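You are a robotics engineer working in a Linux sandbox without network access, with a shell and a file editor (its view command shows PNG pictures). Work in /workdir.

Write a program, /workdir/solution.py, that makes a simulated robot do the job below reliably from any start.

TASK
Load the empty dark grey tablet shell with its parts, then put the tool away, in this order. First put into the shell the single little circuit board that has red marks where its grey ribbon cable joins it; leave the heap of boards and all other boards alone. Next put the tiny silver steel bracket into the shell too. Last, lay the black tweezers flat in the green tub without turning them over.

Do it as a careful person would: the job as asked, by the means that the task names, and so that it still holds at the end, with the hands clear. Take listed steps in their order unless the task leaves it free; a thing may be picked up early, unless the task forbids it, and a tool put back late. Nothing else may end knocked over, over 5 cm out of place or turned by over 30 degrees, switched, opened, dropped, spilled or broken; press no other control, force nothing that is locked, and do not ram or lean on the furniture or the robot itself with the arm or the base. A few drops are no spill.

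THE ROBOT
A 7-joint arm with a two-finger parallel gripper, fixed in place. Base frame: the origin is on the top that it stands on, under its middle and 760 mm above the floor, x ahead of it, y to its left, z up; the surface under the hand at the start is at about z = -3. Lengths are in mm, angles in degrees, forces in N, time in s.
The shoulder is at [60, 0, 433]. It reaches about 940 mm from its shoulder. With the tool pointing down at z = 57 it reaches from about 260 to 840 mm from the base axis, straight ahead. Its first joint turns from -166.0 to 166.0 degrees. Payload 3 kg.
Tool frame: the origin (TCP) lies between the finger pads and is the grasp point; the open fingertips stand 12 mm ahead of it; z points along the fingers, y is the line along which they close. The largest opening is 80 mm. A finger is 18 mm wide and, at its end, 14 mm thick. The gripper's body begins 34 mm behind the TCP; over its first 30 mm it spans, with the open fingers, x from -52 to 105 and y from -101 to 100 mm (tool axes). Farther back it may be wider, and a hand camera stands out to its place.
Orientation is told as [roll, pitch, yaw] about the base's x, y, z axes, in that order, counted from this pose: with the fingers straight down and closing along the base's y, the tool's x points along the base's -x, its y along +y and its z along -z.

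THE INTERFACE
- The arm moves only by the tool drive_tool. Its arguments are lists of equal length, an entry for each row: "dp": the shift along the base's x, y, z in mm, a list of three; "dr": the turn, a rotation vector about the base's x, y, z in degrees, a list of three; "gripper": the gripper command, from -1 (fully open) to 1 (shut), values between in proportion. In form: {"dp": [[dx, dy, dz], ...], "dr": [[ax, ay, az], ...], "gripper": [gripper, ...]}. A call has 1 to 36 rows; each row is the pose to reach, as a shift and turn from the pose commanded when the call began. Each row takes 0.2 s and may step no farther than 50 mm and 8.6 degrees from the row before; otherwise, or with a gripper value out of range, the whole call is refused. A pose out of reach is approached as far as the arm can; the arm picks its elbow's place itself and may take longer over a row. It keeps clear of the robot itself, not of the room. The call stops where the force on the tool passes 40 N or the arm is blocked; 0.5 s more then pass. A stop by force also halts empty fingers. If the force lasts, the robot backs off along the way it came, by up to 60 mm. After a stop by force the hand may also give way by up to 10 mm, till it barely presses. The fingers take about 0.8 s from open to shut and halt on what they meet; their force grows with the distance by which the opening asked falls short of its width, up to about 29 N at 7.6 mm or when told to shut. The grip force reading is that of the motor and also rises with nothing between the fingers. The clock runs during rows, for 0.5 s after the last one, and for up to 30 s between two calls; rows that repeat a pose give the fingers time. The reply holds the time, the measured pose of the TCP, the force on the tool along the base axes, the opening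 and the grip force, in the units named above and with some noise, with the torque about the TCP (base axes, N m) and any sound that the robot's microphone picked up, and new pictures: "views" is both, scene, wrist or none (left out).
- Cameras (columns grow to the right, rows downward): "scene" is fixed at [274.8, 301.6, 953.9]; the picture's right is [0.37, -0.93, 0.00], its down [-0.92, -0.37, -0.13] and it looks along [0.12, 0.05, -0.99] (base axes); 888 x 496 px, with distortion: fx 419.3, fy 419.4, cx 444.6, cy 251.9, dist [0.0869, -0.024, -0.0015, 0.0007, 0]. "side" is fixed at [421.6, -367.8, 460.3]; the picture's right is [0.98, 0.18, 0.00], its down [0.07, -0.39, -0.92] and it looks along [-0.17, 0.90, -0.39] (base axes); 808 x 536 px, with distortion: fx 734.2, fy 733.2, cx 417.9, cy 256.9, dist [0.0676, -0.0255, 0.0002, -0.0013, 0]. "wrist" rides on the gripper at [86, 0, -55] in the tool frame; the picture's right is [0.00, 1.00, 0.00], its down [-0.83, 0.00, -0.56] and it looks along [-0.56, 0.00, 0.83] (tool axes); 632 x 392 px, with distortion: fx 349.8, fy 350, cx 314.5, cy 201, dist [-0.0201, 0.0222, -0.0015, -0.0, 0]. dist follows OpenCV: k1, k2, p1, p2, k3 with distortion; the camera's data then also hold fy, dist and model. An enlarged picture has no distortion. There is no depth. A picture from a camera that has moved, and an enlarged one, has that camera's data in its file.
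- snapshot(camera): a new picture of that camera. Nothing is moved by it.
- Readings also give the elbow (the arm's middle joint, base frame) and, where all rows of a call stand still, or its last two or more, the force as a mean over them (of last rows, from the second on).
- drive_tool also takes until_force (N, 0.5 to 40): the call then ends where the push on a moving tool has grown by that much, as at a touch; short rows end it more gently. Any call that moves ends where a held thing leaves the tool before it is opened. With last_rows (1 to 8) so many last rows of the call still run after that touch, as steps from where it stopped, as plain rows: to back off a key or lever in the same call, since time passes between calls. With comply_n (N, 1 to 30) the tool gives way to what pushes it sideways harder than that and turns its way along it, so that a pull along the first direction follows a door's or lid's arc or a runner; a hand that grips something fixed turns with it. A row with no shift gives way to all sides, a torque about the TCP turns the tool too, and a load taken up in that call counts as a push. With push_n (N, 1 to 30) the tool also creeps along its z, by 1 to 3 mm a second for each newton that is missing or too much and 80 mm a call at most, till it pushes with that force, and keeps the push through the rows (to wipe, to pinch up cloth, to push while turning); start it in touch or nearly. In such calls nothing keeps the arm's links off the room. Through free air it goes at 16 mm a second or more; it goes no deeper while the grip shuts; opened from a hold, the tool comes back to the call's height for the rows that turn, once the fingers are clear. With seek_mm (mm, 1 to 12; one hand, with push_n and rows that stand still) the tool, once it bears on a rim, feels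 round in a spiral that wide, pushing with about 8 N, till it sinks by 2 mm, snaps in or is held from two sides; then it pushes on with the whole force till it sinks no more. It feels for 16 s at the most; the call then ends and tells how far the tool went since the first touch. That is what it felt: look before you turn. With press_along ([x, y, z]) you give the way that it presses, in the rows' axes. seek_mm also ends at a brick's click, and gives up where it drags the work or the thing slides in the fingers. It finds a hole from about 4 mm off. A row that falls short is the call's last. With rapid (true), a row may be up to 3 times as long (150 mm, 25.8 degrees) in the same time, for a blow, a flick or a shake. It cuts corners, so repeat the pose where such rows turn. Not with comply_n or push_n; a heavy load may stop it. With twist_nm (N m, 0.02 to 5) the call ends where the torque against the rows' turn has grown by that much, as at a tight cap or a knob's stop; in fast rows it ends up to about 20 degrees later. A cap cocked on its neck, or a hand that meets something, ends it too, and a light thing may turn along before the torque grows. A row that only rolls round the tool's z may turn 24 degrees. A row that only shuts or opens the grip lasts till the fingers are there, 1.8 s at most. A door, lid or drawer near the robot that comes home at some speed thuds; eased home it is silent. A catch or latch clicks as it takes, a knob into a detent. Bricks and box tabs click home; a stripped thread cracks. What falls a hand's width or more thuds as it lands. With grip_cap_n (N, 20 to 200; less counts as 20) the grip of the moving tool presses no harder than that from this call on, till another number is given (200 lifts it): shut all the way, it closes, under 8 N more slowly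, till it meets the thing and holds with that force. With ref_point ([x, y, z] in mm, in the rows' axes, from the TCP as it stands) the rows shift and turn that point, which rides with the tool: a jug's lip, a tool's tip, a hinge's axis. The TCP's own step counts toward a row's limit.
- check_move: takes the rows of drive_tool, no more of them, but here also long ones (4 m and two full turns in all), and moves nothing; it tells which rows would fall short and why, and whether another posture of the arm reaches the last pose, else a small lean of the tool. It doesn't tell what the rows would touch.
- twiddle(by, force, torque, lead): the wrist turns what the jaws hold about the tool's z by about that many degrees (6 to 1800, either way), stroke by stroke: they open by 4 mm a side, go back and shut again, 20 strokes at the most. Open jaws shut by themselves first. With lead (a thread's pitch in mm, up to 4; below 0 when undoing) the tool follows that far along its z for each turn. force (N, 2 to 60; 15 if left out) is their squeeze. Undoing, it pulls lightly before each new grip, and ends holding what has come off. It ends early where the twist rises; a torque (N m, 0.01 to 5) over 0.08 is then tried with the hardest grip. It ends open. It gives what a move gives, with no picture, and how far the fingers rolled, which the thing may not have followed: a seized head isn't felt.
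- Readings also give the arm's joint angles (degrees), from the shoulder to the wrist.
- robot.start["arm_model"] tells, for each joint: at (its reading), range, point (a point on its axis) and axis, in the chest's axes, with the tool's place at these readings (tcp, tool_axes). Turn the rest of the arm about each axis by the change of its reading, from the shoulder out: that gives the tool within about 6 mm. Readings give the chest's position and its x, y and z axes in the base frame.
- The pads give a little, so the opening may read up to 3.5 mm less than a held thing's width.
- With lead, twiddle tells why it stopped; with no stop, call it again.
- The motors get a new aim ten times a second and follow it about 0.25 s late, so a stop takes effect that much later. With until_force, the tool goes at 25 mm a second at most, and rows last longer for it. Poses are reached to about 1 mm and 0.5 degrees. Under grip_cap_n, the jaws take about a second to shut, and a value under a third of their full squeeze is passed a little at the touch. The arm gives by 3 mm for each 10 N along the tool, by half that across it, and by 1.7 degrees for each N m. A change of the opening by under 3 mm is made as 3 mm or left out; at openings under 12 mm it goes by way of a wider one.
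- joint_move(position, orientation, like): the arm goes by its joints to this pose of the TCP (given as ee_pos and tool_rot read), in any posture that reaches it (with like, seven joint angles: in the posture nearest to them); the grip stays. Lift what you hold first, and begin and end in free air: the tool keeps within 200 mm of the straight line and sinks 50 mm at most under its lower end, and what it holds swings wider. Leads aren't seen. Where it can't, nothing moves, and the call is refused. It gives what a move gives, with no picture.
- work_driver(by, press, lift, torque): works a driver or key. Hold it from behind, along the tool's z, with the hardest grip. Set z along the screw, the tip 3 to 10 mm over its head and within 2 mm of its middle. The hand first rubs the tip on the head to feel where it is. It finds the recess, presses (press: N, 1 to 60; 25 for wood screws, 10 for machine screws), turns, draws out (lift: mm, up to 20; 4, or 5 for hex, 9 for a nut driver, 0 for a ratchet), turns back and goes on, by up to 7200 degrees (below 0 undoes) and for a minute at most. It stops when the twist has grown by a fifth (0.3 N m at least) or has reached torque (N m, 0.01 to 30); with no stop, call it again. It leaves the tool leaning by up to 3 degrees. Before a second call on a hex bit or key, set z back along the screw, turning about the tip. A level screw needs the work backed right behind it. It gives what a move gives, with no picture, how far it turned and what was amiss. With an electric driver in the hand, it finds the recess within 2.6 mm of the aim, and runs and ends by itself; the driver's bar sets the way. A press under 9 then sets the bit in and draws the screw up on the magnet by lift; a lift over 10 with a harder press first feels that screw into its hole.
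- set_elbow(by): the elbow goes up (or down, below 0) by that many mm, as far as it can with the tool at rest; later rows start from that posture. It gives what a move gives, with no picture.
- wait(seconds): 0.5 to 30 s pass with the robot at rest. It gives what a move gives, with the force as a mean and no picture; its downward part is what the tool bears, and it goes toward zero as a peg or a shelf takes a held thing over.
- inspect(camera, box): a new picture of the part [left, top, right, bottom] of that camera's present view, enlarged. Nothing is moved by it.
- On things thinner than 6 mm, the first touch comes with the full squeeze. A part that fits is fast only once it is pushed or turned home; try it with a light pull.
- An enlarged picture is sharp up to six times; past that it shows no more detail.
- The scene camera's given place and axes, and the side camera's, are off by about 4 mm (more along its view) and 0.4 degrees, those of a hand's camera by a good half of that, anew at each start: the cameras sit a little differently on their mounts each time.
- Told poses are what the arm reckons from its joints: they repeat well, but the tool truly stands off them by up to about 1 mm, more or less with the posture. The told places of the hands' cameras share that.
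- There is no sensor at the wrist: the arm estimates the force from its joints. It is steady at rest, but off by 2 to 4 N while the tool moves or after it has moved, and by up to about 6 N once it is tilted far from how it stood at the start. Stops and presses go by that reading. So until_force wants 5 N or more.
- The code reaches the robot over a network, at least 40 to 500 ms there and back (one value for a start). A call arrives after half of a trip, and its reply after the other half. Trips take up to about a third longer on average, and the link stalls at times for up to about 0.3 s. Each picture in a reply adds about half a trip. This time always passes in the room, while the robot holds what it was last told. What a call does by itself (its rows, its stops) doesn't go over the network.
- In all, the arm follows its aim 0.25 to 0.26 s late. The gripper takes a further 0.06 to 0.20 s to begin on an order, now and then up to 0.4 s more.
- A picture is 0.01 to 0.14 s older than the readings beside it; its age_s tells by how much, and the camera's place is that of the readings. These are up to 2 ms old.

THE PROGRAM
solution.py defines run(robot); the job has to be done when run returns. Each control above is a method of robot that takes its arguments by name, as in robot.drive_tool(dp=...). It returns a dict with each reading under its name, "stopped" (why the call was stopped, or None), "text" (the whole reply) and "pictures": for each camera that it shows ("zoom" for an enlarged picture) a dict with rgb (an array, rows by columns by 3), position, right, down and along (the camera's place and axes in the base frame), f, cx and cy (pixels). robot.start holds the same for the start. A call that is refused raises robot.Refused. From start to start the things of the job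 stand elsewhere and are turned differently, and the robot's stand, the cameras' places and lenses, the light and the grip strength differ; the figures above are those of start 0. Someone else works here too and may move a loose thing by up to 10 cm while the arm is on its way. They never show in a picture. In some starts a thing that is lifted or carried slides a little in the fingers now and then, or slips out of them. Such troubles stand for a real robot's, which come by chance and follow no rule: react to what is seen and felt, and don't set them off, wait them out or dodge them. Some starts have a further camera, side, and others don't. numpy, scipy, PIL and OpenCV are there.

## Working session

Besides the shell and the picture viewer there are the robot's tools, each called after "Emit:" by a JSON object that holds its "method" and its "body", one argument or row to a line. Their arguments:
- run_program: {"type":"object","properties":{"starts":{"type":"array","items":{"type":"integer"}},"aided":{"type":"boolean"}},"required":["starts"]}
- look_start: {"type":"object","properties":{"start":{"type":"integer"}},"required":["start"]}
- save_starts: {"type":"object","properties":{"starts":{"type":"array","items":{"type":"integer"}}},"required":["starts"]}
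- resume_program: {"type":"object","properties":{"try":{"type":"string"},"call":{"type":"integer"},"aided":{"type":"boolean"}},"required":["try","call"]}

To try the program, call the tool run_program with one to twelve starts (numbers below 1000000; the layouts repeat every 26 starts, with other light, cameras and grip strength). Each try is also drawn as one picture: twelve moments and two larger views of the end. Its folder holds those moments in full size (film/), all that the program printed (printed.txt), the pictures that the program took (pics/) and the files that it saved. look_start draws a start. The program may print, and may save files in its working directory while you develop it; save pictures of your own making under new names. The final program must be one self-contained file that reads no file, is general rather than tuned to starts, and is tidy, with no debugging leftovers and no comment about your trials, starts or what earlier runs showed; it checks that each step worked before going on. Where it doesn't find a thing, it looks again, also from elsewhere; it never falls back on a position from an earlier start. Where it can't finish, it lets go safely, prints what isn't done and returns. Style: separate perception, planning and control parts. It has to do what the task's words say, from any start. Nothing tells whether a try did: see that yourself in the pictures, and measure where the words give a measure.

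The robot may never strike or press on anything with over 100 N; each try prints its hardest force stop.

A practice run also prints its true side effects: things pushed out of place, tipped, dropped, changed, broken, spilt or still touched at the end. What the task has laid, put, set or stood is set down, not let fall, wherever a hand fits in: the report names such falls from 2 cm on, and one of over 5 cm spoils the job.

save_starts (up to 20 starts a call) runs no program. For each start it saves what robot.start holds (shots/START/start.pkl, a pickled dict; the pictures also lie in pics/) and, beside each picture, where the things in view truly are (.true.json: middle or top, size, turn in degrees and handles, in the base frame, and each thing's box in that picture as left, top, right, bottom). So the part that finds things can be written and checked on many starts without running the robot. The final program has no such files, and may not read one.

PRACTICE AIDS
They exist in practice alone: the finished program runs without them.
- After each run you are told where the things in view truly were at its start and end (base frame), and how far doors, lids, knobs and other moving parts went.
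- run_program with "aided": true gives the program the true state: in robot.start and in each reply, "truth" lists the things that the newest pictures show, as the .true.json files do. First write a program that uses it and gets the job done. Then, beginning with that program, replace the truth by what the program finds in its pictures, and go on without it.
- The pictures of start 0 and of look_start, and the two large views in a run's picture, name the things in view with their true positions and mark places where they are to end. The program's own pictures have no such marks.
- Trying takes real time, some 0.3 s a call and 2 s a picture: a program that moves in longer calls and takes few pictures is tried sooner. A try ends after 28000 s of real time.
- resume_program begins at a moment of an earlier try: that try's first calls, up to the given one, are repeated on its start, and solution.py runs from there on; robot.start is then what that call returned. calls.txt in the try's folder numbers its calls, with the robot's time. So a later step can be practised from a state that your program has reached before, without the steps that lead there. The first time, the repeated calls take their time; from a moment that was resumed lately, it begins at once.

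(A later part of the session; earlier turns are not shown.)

View /workdir/v/a.png

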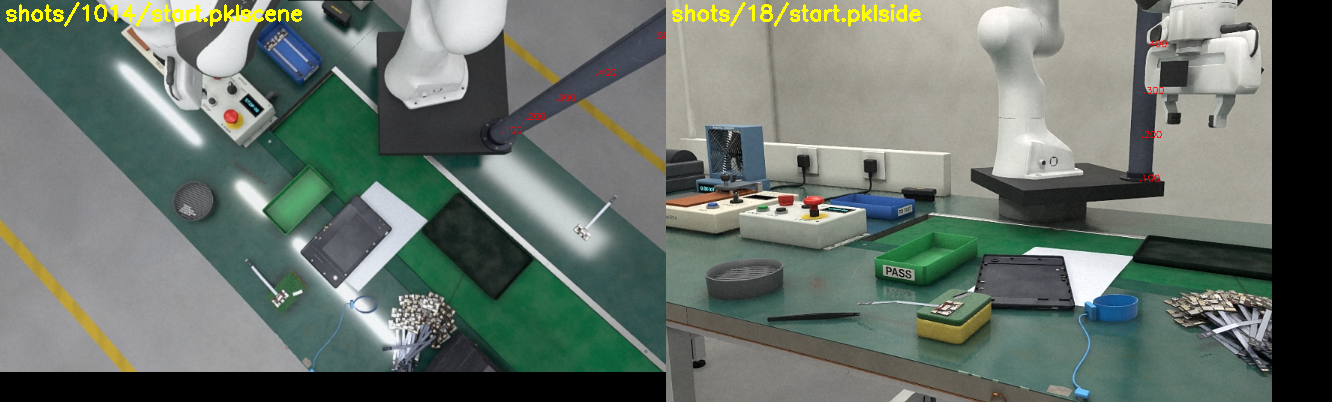

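```bash
cd /workdir && wc -l src/*.py && cat src/10_model.py src/20_picture.py
```

```text
  115 src/10_model.py
   99 src/20_picture.py
  377 src/21_find.py
  106 src/22_bench.py
  452 src/30_plan.py
  167 src/40_control.py
  197 src/50_job.py
 1513 total
"""Loads the tablet shell with the marked board and the bracket, then lays the tweezers in the tub.

Parts: things and geometry, perception, planning, control, and the job that ties them together.
Lengths are in mm, angles in degrees, forces in N, places in the robot's base frame.
"""
import contextlib
import itertools
from dataclasses import dataclass, replace
from functools import cached_property
from typing import Callable

import cv2
import numpy as np
from scipy import ndimage, optimize
from scipy.spatial.transform import Rotation

# ======================================================================================
# Things and geometry
# ======================================================================================

PARTS = BOARD, BRACKET, TWEEZERS = "board", "bracket", "tweezers"
SHELL, TUB, SPONGE, SHAKER, CONSOLE = "shell", "tub", "sponge", "screw shaker", "belt console"

# Length along the thing's own x, width and height. The board's x runs along its ribbon,
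# that of the tweezers towards their tips.
SIZE = {
    BOARD: (26, 44, 3.5), BRACKET: (26, 8, 3), TWEEZERS: (120, 7, 9), SHELL: (236, 146, 9),
    TUB: (190, 100, 35), SPONGE: (92, 67, 32), SHAKER: (110, 110, 30), CONSOLE: (208, 146, 58),
}
RIBBON_LENGTH, RIBBON_WIDTH = 132, 8
FLOOR = {SHELL: 3.0, TUB: 2.0, SPONGE: 32.0}                      # height at which they bear a load
FLAT = {SHELL: (72, 60), TUB: (84, 38), SPONGE: (41, 27)}         # half sizes of the level part
SHELL_INSIDE = (108, 62)
STOP_BUTTON = (56, -36)


def spin(yaw):
    """The 2 x 2 matrix of a turn in the plane."""
    c, s = np.cos(np.radians(yaw)), np.sin(np.radians(yaw))
    return np.array([[c, -s], [s, c]])


def distance(a, b):
    return float(np.linalg.norm(np.subtract(a, b)))


def wrap(angle, period=360.0):
    return (angle + period / 2) % period - period / 2


def corners(half_x, half_y):
    return np.array([[1, 1], [-1, 1], [-1, -1], [1, -1]]) * [half_x, half_y]


def grid(*axes):
    """All combinations of the given coordinates, one to a row."""
    return np.stack(np.meshgrid(*axes, indexing="ij"), -1).reshape(-1, len(axes)).astype(float)


@dataclass(frozen=True, eq=False)
class Thing:
    """Where a thing lies: its middle, its turn and the height of what it rests on."""
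    kind: str
    xy: np.ndarray
    yaw: float
    z: float = 0.0
    score: float = 0.0

    def to_base(self, points):
        return np.asarray(points, float) @ spin(self.yaw).T + self.xy

    def to_own(self, points):
        return (np.asarray(points, float) - self.xy) @ spin(self.yaw)

    def covers(self, points, margin=0.0):
        return bool(np.all(np.abs(self.to_own(points)) <= np.array(SIZE[self.kind][:2]) / 2 + margin))

    def rides_on(self, support):
        return self.kind in PARTS and support.kind not in PARTS and support.covers(self.xy)

    def outline(self):
        return self.to_base(corners(SIZE[self.kind][0] / 2, SIZE[self.kind][1] / 2))

    def underside(self):
        points = self.to_base(grid(np.linspace(-0.5, 0.5, 13), np.linspace(-0.5, 0.5, 7)) * SIZE[self.kind][:2])
        return np.insert(points, 2, self.z, axis=1)

    def shift_from(self, other):
        """How far a corner of this sighting lies from the nearest corner of the other, at most."""
        gaps = np.linalg.norm(self.outline()[:, None] - other.outline()[None], axis=2)
        return float(gaps.min(axis=1).max())


@dataclass(frozen=True, eq=False)
class Pose:
    """A pose of the hand. Hand axes: x the way the camera faces, y across the fingers, z up."""
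    at: np.ndarray
    yaw: float
    pitch: float = 0.0
    roll: float = 0.0

    @property
    def turn(self):
        return Rotation.from_euler("xyz", [self.roll, self.pitch, self.yaw], degrees=True)

    def shifted(self, by):
        return replace(self, at=self.at + by)

    def raised(self, by):
        return self.shifted([0, 0, by])

    def at_height(self, z):
        return self.raised(z - self.at[2])


# ======================================================================================
# Perception
# ======================================================================================

PAD_EDGES = np.array([[-9, 10.5, -10], [-9, 10.5, 6.4], [-9, 1.5, 14.5]])   # hand axes, y from the pad's face
FINGER_HULL = np.vstack([grid([-10, 10], [-3, 17], [-14, 5]), grid([-13, 13], [-3, 34], [22])])


def colour_cast(rgb):
    """The tint, as a factor for each colour, of the nearly grey parts of a picture."""
    pixels = np.asarray(rgb, np.float32)[::2, ::2].reshape(-1, 3)
    pixels = pixels[(pixels.min(axis=1) > 90) & (pixels.max(axis=1) < 240)]
    tints, cast = pixels / pixels[:, 1:2], np.ones(3, np.float32)
    for tolerance in (0.16, 0.1, 0.07):
        grey = tints[np.abs(tints - cast).max(axis=1) < tolerance]
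        if len(grey) > 100:
            cast = np.median(grey, axis=0)
    return cast


class Picture:
    """A camera's picture with its geometry. `offset` corrects the camera's told place."""

    def __init__(self, data, cast=1.0, offset=0.0):
        rgb = np.asarray(data["rgb"], np.float32)
        self.rgb = np.where(rgb > 248, rgb, np.minimum(rgb / cast, 255))
        self.usable = np.ones(self.rgb.shape[:2], np.float32)
        self.usable[:2] = 0
        self.place = np.asarray(data["position"], float) + offset
        self.axes = np.array([data["right"], data["down"], data["along"]], float)
        self.focal = np.array([data["f"], data.get("fy", data["f"])], float)
        self.centre = np.array([data["cx"], data["cy"]], float)
        self.distortion = np.asarray(data.get("dist", np.zeros(5)), float)

    def project(self, points):
        """The pixels at which points appear; far off the picture for those out of view."""
        local = (np.asarray(points, float) - self.place) @ self.axes.T
        x, y = (np.clip(local[..., i] / np.maximum(local[..., 2], 1e-6), -1.5, 1.5) for i in (0, 1))
        k1, k2, p1, p2, k3 = self.distortion
        r2 = x * x + y * y
        gain = 1 + r2 * (k1 + r2 * (k2 + r2 * k3))
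        bent = np.stack([x * gain + 2 * p1 * x * y + p2 * (r2 + 2 * x * x),
                         y * gain + 2 * p2 * x * y + p1 * (r2 + 2 * y * y)], axis=-1)
        return bent * self.focal + self.centre

    def aim(self):
        """The spot of the bench in the middle of the picture."""
        return (self.place - self.axes[2] * self.place[2] / self.axes[2, 2])[:2]

    def frames(self, thing):
        """Whether the whole top of the thing is within the picture's borders."""
        pixels = self.project(np.insert(thing.outline(), 2, thing.z + SIZE[thing.kind][2], axis=1))
        return bool(np.all((pixels > 0) & (pixels < self.usable.shape[::-1])))

    def hide(self, points):
        """Marks the part of the picture that a body with these corners covers as unusable."""
        cv2.fillConvexPoly(self.usable, cv2.convexHull(self.project(points).astype(np.int32)), 0)

    def sample(self, places, z):
        """The colours seen at a grid of places on a level plane, and which of them the picture shows."""
        pixels = self.project(np.insert(places, 2, z, axis=2)).astype(np.float32)
        rgb = cv2.remap(self.rgb, pixels, None, cv2.INTER_LINEAR, borderMode=cv2.BORDER_REPLICATE)
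        return rgb, cv2.remap(self.usable, pixels, None, cv2.INTER_NEAREST)


def on_fingers(points, pose, opening):
    """Points given for one finger, in the base frame for each of the two."""
    return [pose.turn.apply((points + [0, opening / 2, 0]) * [1, side, 1]) + pose.at for side in (1, -1)]


def board_hulls(board):
    """The corners of a board and of its ribbon, which hangs down to the bench from a raised one."""
    heights = np.maximum(board.z + np.repeat([2, -4, -18], 2), 4)
    return (np.insert(board.to_base(corners(14, 23)), 2, board.z + 2, axis=1),
            np.column_stack([board.to_base(grid([13, 80, 148], [-6, 6])), heights]))


def find_mount_error(data, pose, opening):
    """How far the wrist camera sits from its told place, in hand axes, from where it shows the pads."""
    picture = Picture(data)
    light = np.log(picture.rgb.mean(axis=2) + 20)
    pads, seen = on_fingers(PAD_EDGES, pose, opening), []
    for pad in pads:
        upper, corner, lower = picture.project(pad)
        wedge = np.zeros((61, 61), np.float32)
        cv2.fillConvexPoly(wedge, np.int32([4 * (upper - corner), (0, 0), 4 * (lower - corner)]) + 30, 1)
        edges = ndimage.gaussian_filter(wedge, 3) - ndimage.gaussian_filter(wedge, 0.8)
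        match = cv2.filter2D(light, -1, edges - np.abs(edges) * edges.sum() / np.abs(edges).sum())
        rows, columns = np.indices(match.shape)
        match[np.hypot(columns - corner[0], rows - corner[1]) > 32] = -np.inf
        seen.append(np.unravel_index(match.argmax(), match.shape)[::-1])

    def misfit(error):
        return (picture.project([pad[1] - pose.turn.apply(error) for pad in pads]) - seen).ravel()

    fit = optimize.least_squares(misfit, np.zeros(3))
    return fit.x if np.abs(fit.fun).max() < 5 else np.zeros(3)
```

```bash
cd /workdir && cat src/21_find.py src/22_bench.py
```

```text
def ramp(values, zero, one):
    return np.clip((values - zero) / (one - zero), 0, 1)


class Cues:
    """What each cell of a view from above looks like. Colours are told as shares from 0 to 1."""

    def __init__(self, rgb, shown, cell):
        self.shown, self.cell = shown, cell
        red, self.light, blue = np.log(rgb + 8).transpose(2, 0, 1).copy()
        self.over_red, self.over_blue = self.light - red, self.light - blue     # the lead of green

    @cached_property
    def neutral(self):
        return ramp(np.abs(self.over_red), 0.18, 0.09) * ramp(np.abs(self.over_blue + 0.04), 0.24, 0.14)

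    @cached_property
    def dark_grey(self):
        return self.neutral * ramp(self.light, 5.2, 5.0) * ramp(self.light, 3.5, 4.0)

    @cached_property
    def cream(self):
        return ramp(self.light, 4.9, 5.15) * ramp(self.over_red, 0.12, 0.06) * (1 - self.yellow)

    @cached_property
    def leaf_green(self):
        """The green of the tub and the sponge, as against the bluish green of the mat and the belt."""
        hue = ramp(self.over_blue - self.over_red / 2, -0.03, 0.04) * ramp(self.over_red, 0.1, 0.2)
        return hue * ramp(self.over_blue, 0.14, 0.22) * ramp(self.light, 3.6, 4.0)

    @cached_property
    def yellow(self):
        return ramp(self.over_blue, 0.3, 0.5) * ramp(np.abs(self.over_red + 0.1), 0.3, 0.2)

    @cached_property
    def red(self):
        return ramp(self.over_red + np.maximum(self.over_blue, 0), -0.05, -0.35)

    @cached_property
    def edge(self):
        size = 2 * max(1, round(1.5 / self.cell)) + 1
        layers = cv2.GaussianBlur(np.dstack([self.light, 2 * self.over_red, 2 * self.over_blue]), (3, 3), 0.7)
        steps = cv2.morphologyEx(layers, cv2.MORPH_GRADIENT, np.ones((size, size))).max(axis=2)
        return ramp(steps, 0.15, 0.6)

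    @cached_property
    def open_ground(self):
        """Green or light: what the tweezers can be seen against."""
        return np.maximum(ramp(self.over_red, 0.06, 0.14) * ramp(self.light, 3.7, 4.0), ramp(self.light, 4.7, 4.9))

    @cached_property
    def steel(self):
        return np.minimum(self.light, 5.3) - np.clip(self.over_red, 0, 0.5) - np.clip(self.over_blue, 0, 0.4)

    @cached_property
    def black(self):
        return -np.minimum(self.light, 5.0) - np.clip(self.over_red, 0, 0.3) * 1.5 - ramp(self.light, 4.7, 5.1) * 0.3

    @cached_property
    def drab(self):
        """Neither green nor bright."""
        return -2 * np.clip(self.over_red, 0, 0.3) - 0.3 * self.light - 0.6 * ramp(self.light, 4.7, 5.1)


class Boxes:
    """Means of a cue over a box, for a thing with the given turn at each spot of a square grid."""

    def __init__(self, cues, yaw, spots):
        self.cues, self.cell, self.spots = cues, cues.cell, spots
        self.middle = len(cues.shown) // 2
        self.turn = cv2.getRotationMatrix2D((self.middle, self.middle), yaw, 1)
        self.turned, self.means = {}, {}

    def _sum(self, cue, size):
        if cue not in self.turned:
            layer = getattr(self.cues, cue) * self.cues.shown
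            self.turned[cue] = cv2.warpAffine(layer, self.turn, layer.shape)
        return cv2.blur(self.turned[cue], size, anchor=(0, 0))

    def __call__(self, cue, x, y, unseen=np.nan):
        """The box spans x and y in the thing's axes; `unseen` stands in where the picture lacks it."""
        size = tuple(max(1, round(abs(high - low) / self.cell)) for low, high in (x, y))
        key = (cue, size, unseen)
        if key not in self.means:
            share = self._sum("shown", size)
            self.means[key] = np.where(share > 0.5, self._sum(cue, size) / (share + 1e-6), np.float32(unseen))
        left, top = (self.middle - self.spots + round((sum(span) / self.cell - cells + 1) / 2)
                     for span, cells in zip((x, y), size))
        return self.means[key][top:top + 2 * self.spots + 1, left:left + 2 * self.spots + 1]


def borders(kind, inner, outer, share=0.8):
    """Strips along the four sides of a thing, between two distances from its outline."""
    a, b = SIZE[kind][0] / 2, SIZE[kind][1] / 2
    return ([((s * (a + inner), s * (a + outer)), (-share * b, share * b)) for s in (1, -1)]
            + [((-share * a, share * a), (s * (b + inner), s * (b + outer))) for s in (1, -1)])


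def mean(maps):
    maps = list(maps)
    return sum(maps) / len(maps)


def rate_slab(box, kind, colour, beyond):
    """High where a colour fills the thing's outline, ends there in edges and is absent beyond it."""
    fill = mean(box(colour, *strip, unseen=0.5) for strip in borders(kind, -SIZE[kind][1] / 3, 0))
    spills = np.array([box(colour, *strip, unseen=0.4) for strip in borders(kind, *beyond)])
    edges = mean(box("edge", *strip, unseen=0.2) for strip in borders(kind, -2, 1))
    return (fill - 0.6 * spills.mean(axis=0) - 0.4 * spills.max(axis=0)) * (0.4 + 0.6 * edges)


def rate_shell(box):
    return rate_slab(box, SHELL, "dark_grey", (0, 16))


def rate_tub(box):
    return rate_slab(box, TUB, "leaf_green", (15, 45))


def rate_sponge(box):
    return rate_slab(box, SPONGE, "leaf_green", (0, 14))


def rate_shaker(box):
    fill = np.minimum(box("neutral", (-52, 52), (-18, 18)), box("neutral", (-18, 18), (-52, 52)))
    light = box("light", (-38, 38), (-38, 38))
    spill = mean(box("neutral", *strip, unseen=0.3) * ramp(box("light", *strip, unseen=0) - light, 0.5, 0.2)
                 for strip in borders(SHAKER, 0, 30, share=0.5))
    return (fill - spill) * ramp(light, 4.9, 4.7) * ramp(box("edge", (-32, 32), (-32, 32)), 0, 0.2)


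def rate_console(box):
    x, y = STOP_BUTTON
    collar, button = (box(colour, (x - r, x + r), (y - r, y + r)) for colour, r in (("yellow", 25), ("red", 50)))
    display = 1 - box("cream", (32, 88), (18, 46), unseen=0.5)
    top = mean(box("cream", *strip, unseen=0.6) for strip in borders(CONSOLE, -14, 0))
    return np.tanh(4 * collar) * ramp(button, 0.01, 0.05) * display * top


BOARD_PADS = [((-12, -2.5), (15.2, 21.5)), ((5.3, 12), (15.6, 21.5)), ((-13, -6.2), (-4.2, 4.2)),
              ((-0.7, 5.5), (-7.5, 7.5)), ((-11.7, 1.1), (-21.5, -15.2)), ((3.5, 12), (-21.4, -15.8))]
BOARD_GAPS = [((-4.5, 5), (8, 15)), ((-4.5, 5), (-15, -8)), ((-6, -1), (-8, 8)),
              ((-13, -5), (4.5, 8)), ((-13, -5), (-8, -4.5))]


BACK_PADS = [(x, (side * near, side * far)) for side in (1, -1)
             for x, near, far in (((-11, -3), 13, 19), ((4, 11), 9.5, 16), ((-12, -6), 0, 4.5), ((14, 30), 0, 3))]
BACK_GAPS = [(x, (side * near, side * far)) for side in (1, -1)
             for x, near, far in (((-2, 3), 8, 19), ((-4, 12), 0, 4.5), ((-12, -8), 6, 11))]


def pad_contrast(box, cue, pads, gaps):
    dark = mean(box(cue, *gap) for gap in gaps)
    steps = np.tanh([1.2 * (box(cue, *pad) - dark) for pad in pads])
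    return (steps.mean(axis=0) + steps.min(axis=0)) / 2


def lies_alone(box):
    """Tells a single board from one of the heap."""
    return ramp(mean(box("edge", *strip, unseen=0.3) for strip in borders(BOARD, 4, 30, share=1.5)), 0.6, 0.35)


def rate_board(box):
    """Light pads on a dark base, with red marks along the ribbon's side."""
    marks = np.minimum(box("red", (6, 11), (0, 15)), box("red", (5, 10), (-14, 0)))
    marks = marks - box("red", (-13, 2), (-22, 22))
    return np.maximum(pad_contrast(box, "light", BOARD_PADS, BOARD_GAPS) + 0.3, 0) * np.tanh(4 * marks) * lies_alone(box)


def rate_board_back(box):
    """Four corner pads, a comb of pins and the ribbon's root, on a dark base that is not green."""
    not_green = ramp(box("over_red", (-12, 12), (-20, 20)), 0.2, 0.03)
    return pad_contrast(box, "steel", BACK_PADS, BACK_GAPS) * not_green * lies_alone(box)


def rate_bracket(box):
    """An even, colourless bar that stands out from what lies beside it on all sides."""
    halves = [(-12.5, 0), (0, 12.5)]
    inside = [box("steel", half, (-3.5, 3.5)) for half in halves]
    steps = np.array([bar - box("steel", x, y) for bar, half, end in zip(inside, halves, (-1, 1))
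                      for x, y in ((half, (4.5, 8)), (half, (-8, -4.5)), ((13 * end, 17 * end), (-3.5, 3.5)))])
    hidden = np.isnan(steps)
    steps = np.tanh(1.5 * np.where(hidden, np.nansum(steps, axis=0) / 6, steps))
    on_white = mean(box("cream", *strip) for strip in borders(BRACKET, 3, 12)) > 0.9
    steps *= np.where(on_white, -2, 1)
    colourless = box("neutral", (-11, 11), (-2.5, 2.5))
    return (steps.mean(axis=0) + steps.min(axis=0)) / 2 * colourless * (hidden.sum(axis=0) <= 2)


def rate_tweezers(box, cue="black"):
    """A dark line on open ground that does not go on beyond its two ends."""
    def ridge(start):
        line, *flanks = (box(cue, (start, start + 20), y) for y in ((-2.5, 2.5), (4.5, 9.5), (-9.5, -4.5)))
        return np.tanh(4 * (line - np.fmax(*flanks)))

    parts = np.array([ridge(start) for start in range(-60, 60, 20)])
    beyond = np.fmax(np.fmax(ridge(-86), ridge(66)), 0)
    ground = np.fmin(box("open_ground", (-60, 60), (5, 15)), box("open_ground", (-60, 60), (-15, -5)))
    return (0.8 * parts.mean(axis=0) + 0.2 * parts.min(axis=0) - 0.6 * beyond) * ramp(ground, 0.3, 0.8)


def rate_tweezers_flank(box):
    """Tweezers on their side shine, so that they stand out by colour rather than by darkness."""
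    return rate_tweezers(box, "drab")


class Closeup:
    """A fine view from above in a thing's own axes, against which drawings of the thing are matched."""

    def __init__(self, picture, thing, half_size, cell):
        self.thing, self.cell = thing, cell
        self.plane = thing.z + PATTERNS[thing.kind].height
        own = np.dstack(np.meshgrid(*(np.arange(-half, half + cell / 2, cell) for half in half_size)))
        self.corner = own[0, 0]
        self.cues = Cues(*picture.sample(thing.to_base(own), self.plane), cell)

    def draw(self, shapes, stroke):
        drawing = np.zeros(np.multiply(self.cues.shown.shape, 3), np.uint8)
        for shape in shapes:
            pixels = [np.round((shape - self.corner) / self.cell * 3 + 1).astype(np.int32)]
            cv2.fillPoly(drawing, pixels, 1)
            cv2.polylines(drawing, pixels, True, 1, stroke)
        return cv2.GaussianBlur(drawing.astype(np.float32), (0, 0), 3)[1::3, 1::3]

    def detail(self, layer):
        """The layer without its slow changes, such as glare."""
        shown = self.cues.shown
        around = ndimage.gaussian_filter(layer * shown, 4) / (ndimage.gaussian_filter(shown, 4) + 1e-6)
        rest = (layer - around) * shown
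        return np.tanh(rest / (2 * rest.std() + 1e-6))

    def ridges(self, layer):
        """What stands out of the layer as a narrow line along the thing."""
        return np.tanh(2 * (layer - ndimage.median_filter(layer, (51, 1), mode="nearest"))) * self.cues.shown

    def match(self, seen, drawing, turns, play):
        """The thing, shifted and turned to where its drawing fits best; the score tells how well."""
        fits, cells = [], round(play / self.cell)
        for turn in turns:
            likeness = cv2.matchTemplate(seen, drawing(turn)[cells:-cells, cells:-cells], cv2.TM_CCOEFF_NORMED)
            _, score, _, spot = cv2.minMaxLoc(likeness)
            xy = self.thing.to_base((np.array(spot) - cells) * self.cell)
            fits.append(replace(self.thing, xy=xy, yaw=self.thing.yaw + turn, score=score))
        return max(fits, key=lambda fit: fit.score)


def confirm_board_back(picture, thing):
    """Matches the pads' shapes, which tells the board's true turn."""
    view = Closeup(picture, thing, (16.8, 24.8), 0.8)
    pads = [grid(x, y)[[0, 1, 3, 2]] for x, y in BACK_PADS]

    def drawing(turn):
        return view.detail(view.draw([pad @ spin(turn).T for pad in pads], 1))

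    return view.match(view.detail(view.cues.light), drawing, np.arange(-6, 7, 2), 2.4)


def confirm_bracket(picture, thing):
    """Matches the sharp outline, which tells the bracket from a lamp's reflection or a corner of paper."""
    view = Closeup(picture, thing, (20, 11), 0.35)

    def drawing(turn):
        return view.detail(view.draw([Thing(BRACKET, np.zeros(2), turn).outline()], 1))

    fit = view.match(view.detail(view.cues.steel), drawing, np.arange(-6, 7), 3)
    return replace(fit, score=fit.score * ramp(thing.score, -1.2, 0.6))


LEG_PROFILE = np.array([[-60, 2.3], [-38, 3.2], [-10, 4.4], [10, 4.4], [60, 0.6]])
LEG = np.vstack([LEG_PROFILE, LEG_PROFILE[::-1] * [1, -1]])
EITHER_WAY = grid([0, 180], np.arange(-2, 2.1, 0.5)).sum(axis=1)


def confirm_tweezers_flank(picture, thing):
    """Matches the outline of the upper leg."""
    view = Closeup(picture, thing, (90, 22.5), 0.5)
    fit = view.match(view.ridges(view.cues.drab), lambda turn: view.draw([LEG @ spin(turn).T], 5), EITHER_WAY, 8)
    cues = Closeup(picture, fit, (50, 8), 1).cues
    on_green, not_yellow = (cues.over_red[[0, -1]] > 0.08).all(axis=0).mean(), 1 - cues.yellow[6:-6].mean()
    return replace(fit, score=fit.score * ramp(thing.score, -0.6, 0.6) * ramp(on_green, -1.5, 0.5) * not_yellow)


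def confirm_tweezers(picture, thing):
    """Matches the silhouette of the two legs, which tells the tips from the tail and tweezers from a seam."""
    view = Closeup(picture, thing, (90, 22.5), 0.5)
    cues, x, rise = view.cues, LEG[:, 0], LEG[:, 1:]
    spread = np.interp(x, [-38, 60], [0.5, 3.0])

    def drawing(turn):
        legs = [np.column_stack([x, side * spread]) @ spin(turn).T for side in (-1, 1)]
        parallax = rise / (picture.place[2] - view.plane)
        return view.draw([leg + (leg - thing.to_own(picture.place[:2])) * parallax for leg in legs], 5)

    fit = view.match(view.ridges(cues.black), drawing, EITHER_WAY, 8)
    flanks = np.dstack([cues.light, 2 * cues.over_red, 2 * cues.over_blue])[[29, -30], 60:-60]
    alike = ramp(np.abs(flanks[0] - flanks[1]).max(axis=1), 0.6, 0.25) * ramp(flanks[..., 1].min(axis=0), 0, 0.3)
    green = Closeup(picture, fit, (50, 8), 1).cues.over_red
    shadow = np.median(green[5:-5].min(axis=0) - 0.6 * green[[0, -1]].mean(axis=0))    # keeps the ground's hue
    trust = ramp(thing.score, -0.6, 0.6) * ramp(alike.mean(), -1.2, 0.5) * ramp(shadow, 0.3, -0.03)
    return replace(fit, score=fit.score * trust)


def shows_floor(picture, berth, home):
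    """Whether the ground around a berth has the colour of the shell's or the tub's floor."""
    cues = Closeup(picture, berth, np.array(SIZE[berth.kind][:2]) / 2 + 15, 2).cues
    floor = cues.dark_grey if home == SHELL else cues.leaf_green
    return (floor * cues.shown).sum() >= 0.55 * cues.shown.sum()


@dataclass(frozen=True)
class Pattern:
    """How a kind of thing is found. It is seen in a plane at `height` and judged within `extent` of its
    middle; `levels` are the search's cell sizes and angle steps, from coarse to fine."""
    kind: str
    rate: Callable
    height: float
    extent: float
    period: float
    levels: tuple
    enough: float
    confirm: Callable = lambda picture, thing: thing


PATTERNS = {pattern.kind: pattern for pattern in (
    Pattern(BOARD, rate_board, 2.0, 58, 360, ((1.5, 10), (0.8, 3), (0.4, 1)), 0.6),
    Pattern(BRACKET, rate_bracket, 1.0, 27, 180, ((1.3, 12), (0.7, 4)), 0.55, confirm_bracket),
    Pattern(TWEEZERS, rate_tweezers, 4.5, 86, 180, ((1.7, 3), (0.9, 1)), 0.6, confirm_tweezers),
    Pattern(SHELL, rate_shell, 8.0, 150, 180, ((6, 6), (2.5, 2), (1.2, 0.7)), 0.45),
    Pattern(TUB, rate_tub, 35.0, 140, 180, ((5, 6), (2.5, 2), (1.2, 0.7)), 0.55),
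    Pattern(SPONGE, rate_sponge, 32.0, 66, 180, ((3.5, 10), (1.5, 3), (0.8, 1)), 0.35),
    Pattern(SHAKER, rate_shaker, 25.0, 100, 90, ((2.5, 45), (2, 45)), 0.6),
    Pattern(CONSOLE, rate_console, 58.0, 130, 360, ((6, 8), (3, 2.5)), 0.4),
)}
OVERTURNED = {pattern.kind: pattern for pattern in (
    Pattern(BOARD, rate_board_back, 2.0, 58, 360, ((1.3, 10), (0.8, 3)), 0.5, confirm_board_back),
    Pattern(TWEEZERS, rate_tweezers_flank, 2.5, 86, 180, ((1.7, 3), (0.9, 1)), 0.65, confirm_tweezers_flank),
)}
PLAIN_GROUND_BONUS = 0.15      # for parts on the sponge, in the shell or in the tub, where nothing resembles them


def best_first(things):
    return sorted(things, key=lambda thing: -thing.score)


def best_spots(picture, pattern, guess, radius, yaws, cell, count):
    """For each turn, the best few places for the thing within a radius around the guess; best first."""
    spots = int(np.ceil(radius / cell))
    cells = spots + int(pattern.extent / cell) + 3
    around = np.dstack(np.meshgrid(*[np.arange(-cells, cells + 1)] * 2)) * cell
    cues = Cues(*picture.sample(guess.xy + around, guess.z + pattern.height), cell)
    outside = np.hypot(*(np.indices((2 * spots + 1,) * 2) - spots)) > spots + 0.5
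    found = []
    for yaw in yaws:
        scores = np.nan_to_num(pattern.rate(Boxes(cues, float(yaw), spots)), nan=-1).astype(np.float32)
        scores[outside] = -1
        for _ in range(count):
            _, score, _, spot = cv2.minMaxLoc(scores)
            xy = guess.xy + spin(yaw) @ (np.array(spot) - spots) * cell
            found.append(replace(guess, xy=xy, yaw=float(yaw), score=score))
            cv2.circle(scores, spot, int(pattern.extent / 2 / cell), -1, -1)
    return best_first(found)


def sightings(picture, pattern, middle, radius, z, plausible):
    """The likeliest places of a thing that rests at height z within a radius around a spot; best first."""
    cell, step = pattern.levels[0]
    guess, distinct = Thing(pattern.kind, np.asarray(middle, float), 0.0, z), []
    for thing in best_spots(picture, pattern, guess, radius, np.arange(0, pattern.period, step), cell, 3):
        if (thing.score > 0.05 and plausible(thing)
                and all(thing.shift_from(other) > SIZE[thing.kind][0] / 3 for other in distinct)):
            distinct.append(thing)
    found = distinct[:6]
    for (wider, _), (cell, step) in itertools.pairwise(pattern.levels):
        found = [best_spots(picture, pattern, thing, 3 * wider, thing.yaw + step * np.arange(-3, 4), cell, 1)[0]
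                 for thing in found]
    return best_first(pattern.confirm(picture, thing) for thing in found)


STRAY = 130.0                 # how far from its last place a thing is looked for in one picture
IN_REACH = (280.0, 1100.0)    # distances from the robot's base
WORK_RADIUS = 450.0           # around the tub; farther off stand the tall trays
LANDMARKS = (TUB, SHELL, CONSOLE, SPONGE, SHAKER)       # those that are hardest to mistake come first
SUPPORTS = {BOARD: (SPONGE, SHELL), BRACKET: (SPONGE, SHELL), TWEEZERS: (TUB,)}


class Bench:
    """What is known of the bench: the latest sighting of each kind of thing."""

    def __init__(self, overview):
        self.known, self.dropped = {}, set()
        self.middle, self.radius = overview.aim(), 700.0
        self.survey(overview, [TUB])
        if TUB in self.known:
            self.middle, self.radius = self.known[TUB].xy, WORK_RADIUS
        self.survey(overview, [SHELL, CONSOLE, SPONGE, TWEEZERS])

    def others(self, kind):
        return [thing for thing in self.known.values() if thing.kind != kind]

    def guess(self, kind):
        """The thing as last seen. Small parts not seen yet are first looked for on the sponge."""
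        if kind in (BOARD, BRACKET) and kind not in self.known and SPONGE in self.known:
            return replace(self.known[SPONGE], kind=kind, z=FLOOR[SPONGE])
        return self.known.get(kind, Thing(kind, self.middle, 0.0))

    def support(self, thing):
        """The landmark on or in which the thing lies, or None. Only a surer landmark can bear another."""
        kinds, margin = (LANDMARKS, 3) if thing.kind in PARTS else (LANDMARKS[:LANDMARKS.index(thing.kind)], 20)
        below = (self.known[kind] for kind in kinds if kind in self.known)
        return next((landmark for landmark in below if landmark.covers(thing.xy, margin)), None)

    def matches(self, picture, pattern, middle, radius):
        """Convincing fits of a pattern within a radius of a spot, on the bench or on a support; best first."""
        def resting_on(support):
            return lambda thing: (self.support(thing) is support and distance(thing.xy, self.middle) < self.radius
                                  and IN_REACH[0] < np.linalg.norm(thing.xy) < IN_REACH[1])

        found = sightings(picture, pattern, middle, radius, 0.0, resting_on(None))
        for support in self.known.values():
            if support.kind in SUPPORTS.get(pattern.kind, ()) and distance(support.xy, middle) < radius:
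                extent = np.hypot(*SIZE[support.kind][:2]) / 2
                on_top = sightings(picture, pattern, support.xy, extent, FLOOR[support.kind], resting_on(support))
                for thing in on_top:
                    plain = np.all(np.abs(support.to_own(thing.xy)) < np.add(FLAT[support.kind], 4))
                    found.append(replace(thing, score=thing.score + plain * PLAIN_GROUND_BONUS))
        return best_first(thing for thing in found if thing.score >= pattern.enough)

    def candidates(self, picture, kind, middle, radius):
        """What may be the thing, best first. Only one that has fallen is taken to lie overturned."""
        if kind == BRACKET and BOARD in self.known:
            for part in board_hulls(self.known[BOARD]):
                picture.hide(part)
        found = self.matches(picture, PATTERNS[kind], middle, radius)
        if not found and kind in self.dropped and kind in OVERTURNED:
            found = self.matches(picture, OVERTURNED[kind], middle, radius)
        return found

    def spot(self, picture, kind, middle, radius):
        """Notes and returns the best sighting, if there is one. A landmark that it belies is forgotten."""
        found = self.candidates(picture, kind, middle, radius)
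        if not found:
            return None
        self.known[kind] = found[0]
        self.known = {name: thing for name, thing in self.known.items() if name in PARTS or not self.support(thing)}
        return found[0]

    def survey(self, overview, kinds):
        """Takes from a picture of the whole bench those things that it shows better than earlier ones."""
        for kind in kinds:
            found = self.candidates(overview, kind, self.middle, self.radius)
            if found and found[0].score > self.guess(kind).score:
                self.known[kind] = found[0]

    def update(self, picture, wanted):
        """Looks for a thing around its expected place, and renews what is known of its neighbours."""
        def due(last):
            if last.kind in (BOARD, BRACKET):
                return wanted.kind in (BOARD, BRACKET) and distance(last.xy, wanted.xy) < STRAY
            return last.score > 0 and distance(last.xy, wanted.xy) < 170 and picture.frames(last)

        found = None
        for kind in dict.fromkeys([TUB, SHELL, SPONGE, BOARD, BRACKET, wanted.kind]):
            last = self.guess(kind)
            if kind == wanted.kind:
                found = self.spot(picture, kind, wanted.xy, STRAY)
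            elif due(last):
                self.spot(picture, kind, last.xy, STRAY / 2 if kind in PARTS else STRAY)
        if found and found.kind in PARTS:
            self.spot(picture, SHAKER, found.xy, 2 * STRAY)
        return found

    def shift(self, slid, by):
        """Notes that a thing was slid along, with whatever lies on it."""
        for thing in [slid, *(other for other in self.others(slid.kind) if other.rides_on(slid))]:
            self.known[thing.kind] = replace(thing, xy=thing.xy + by)

    def lose(self, kind, xy):
        """Notes that a part fell out of the fingers above this spot."""
        self.known[kind] = replace(self.known[kind], xy=xy, z=0.0)
        self.dropped.add(kind)
```

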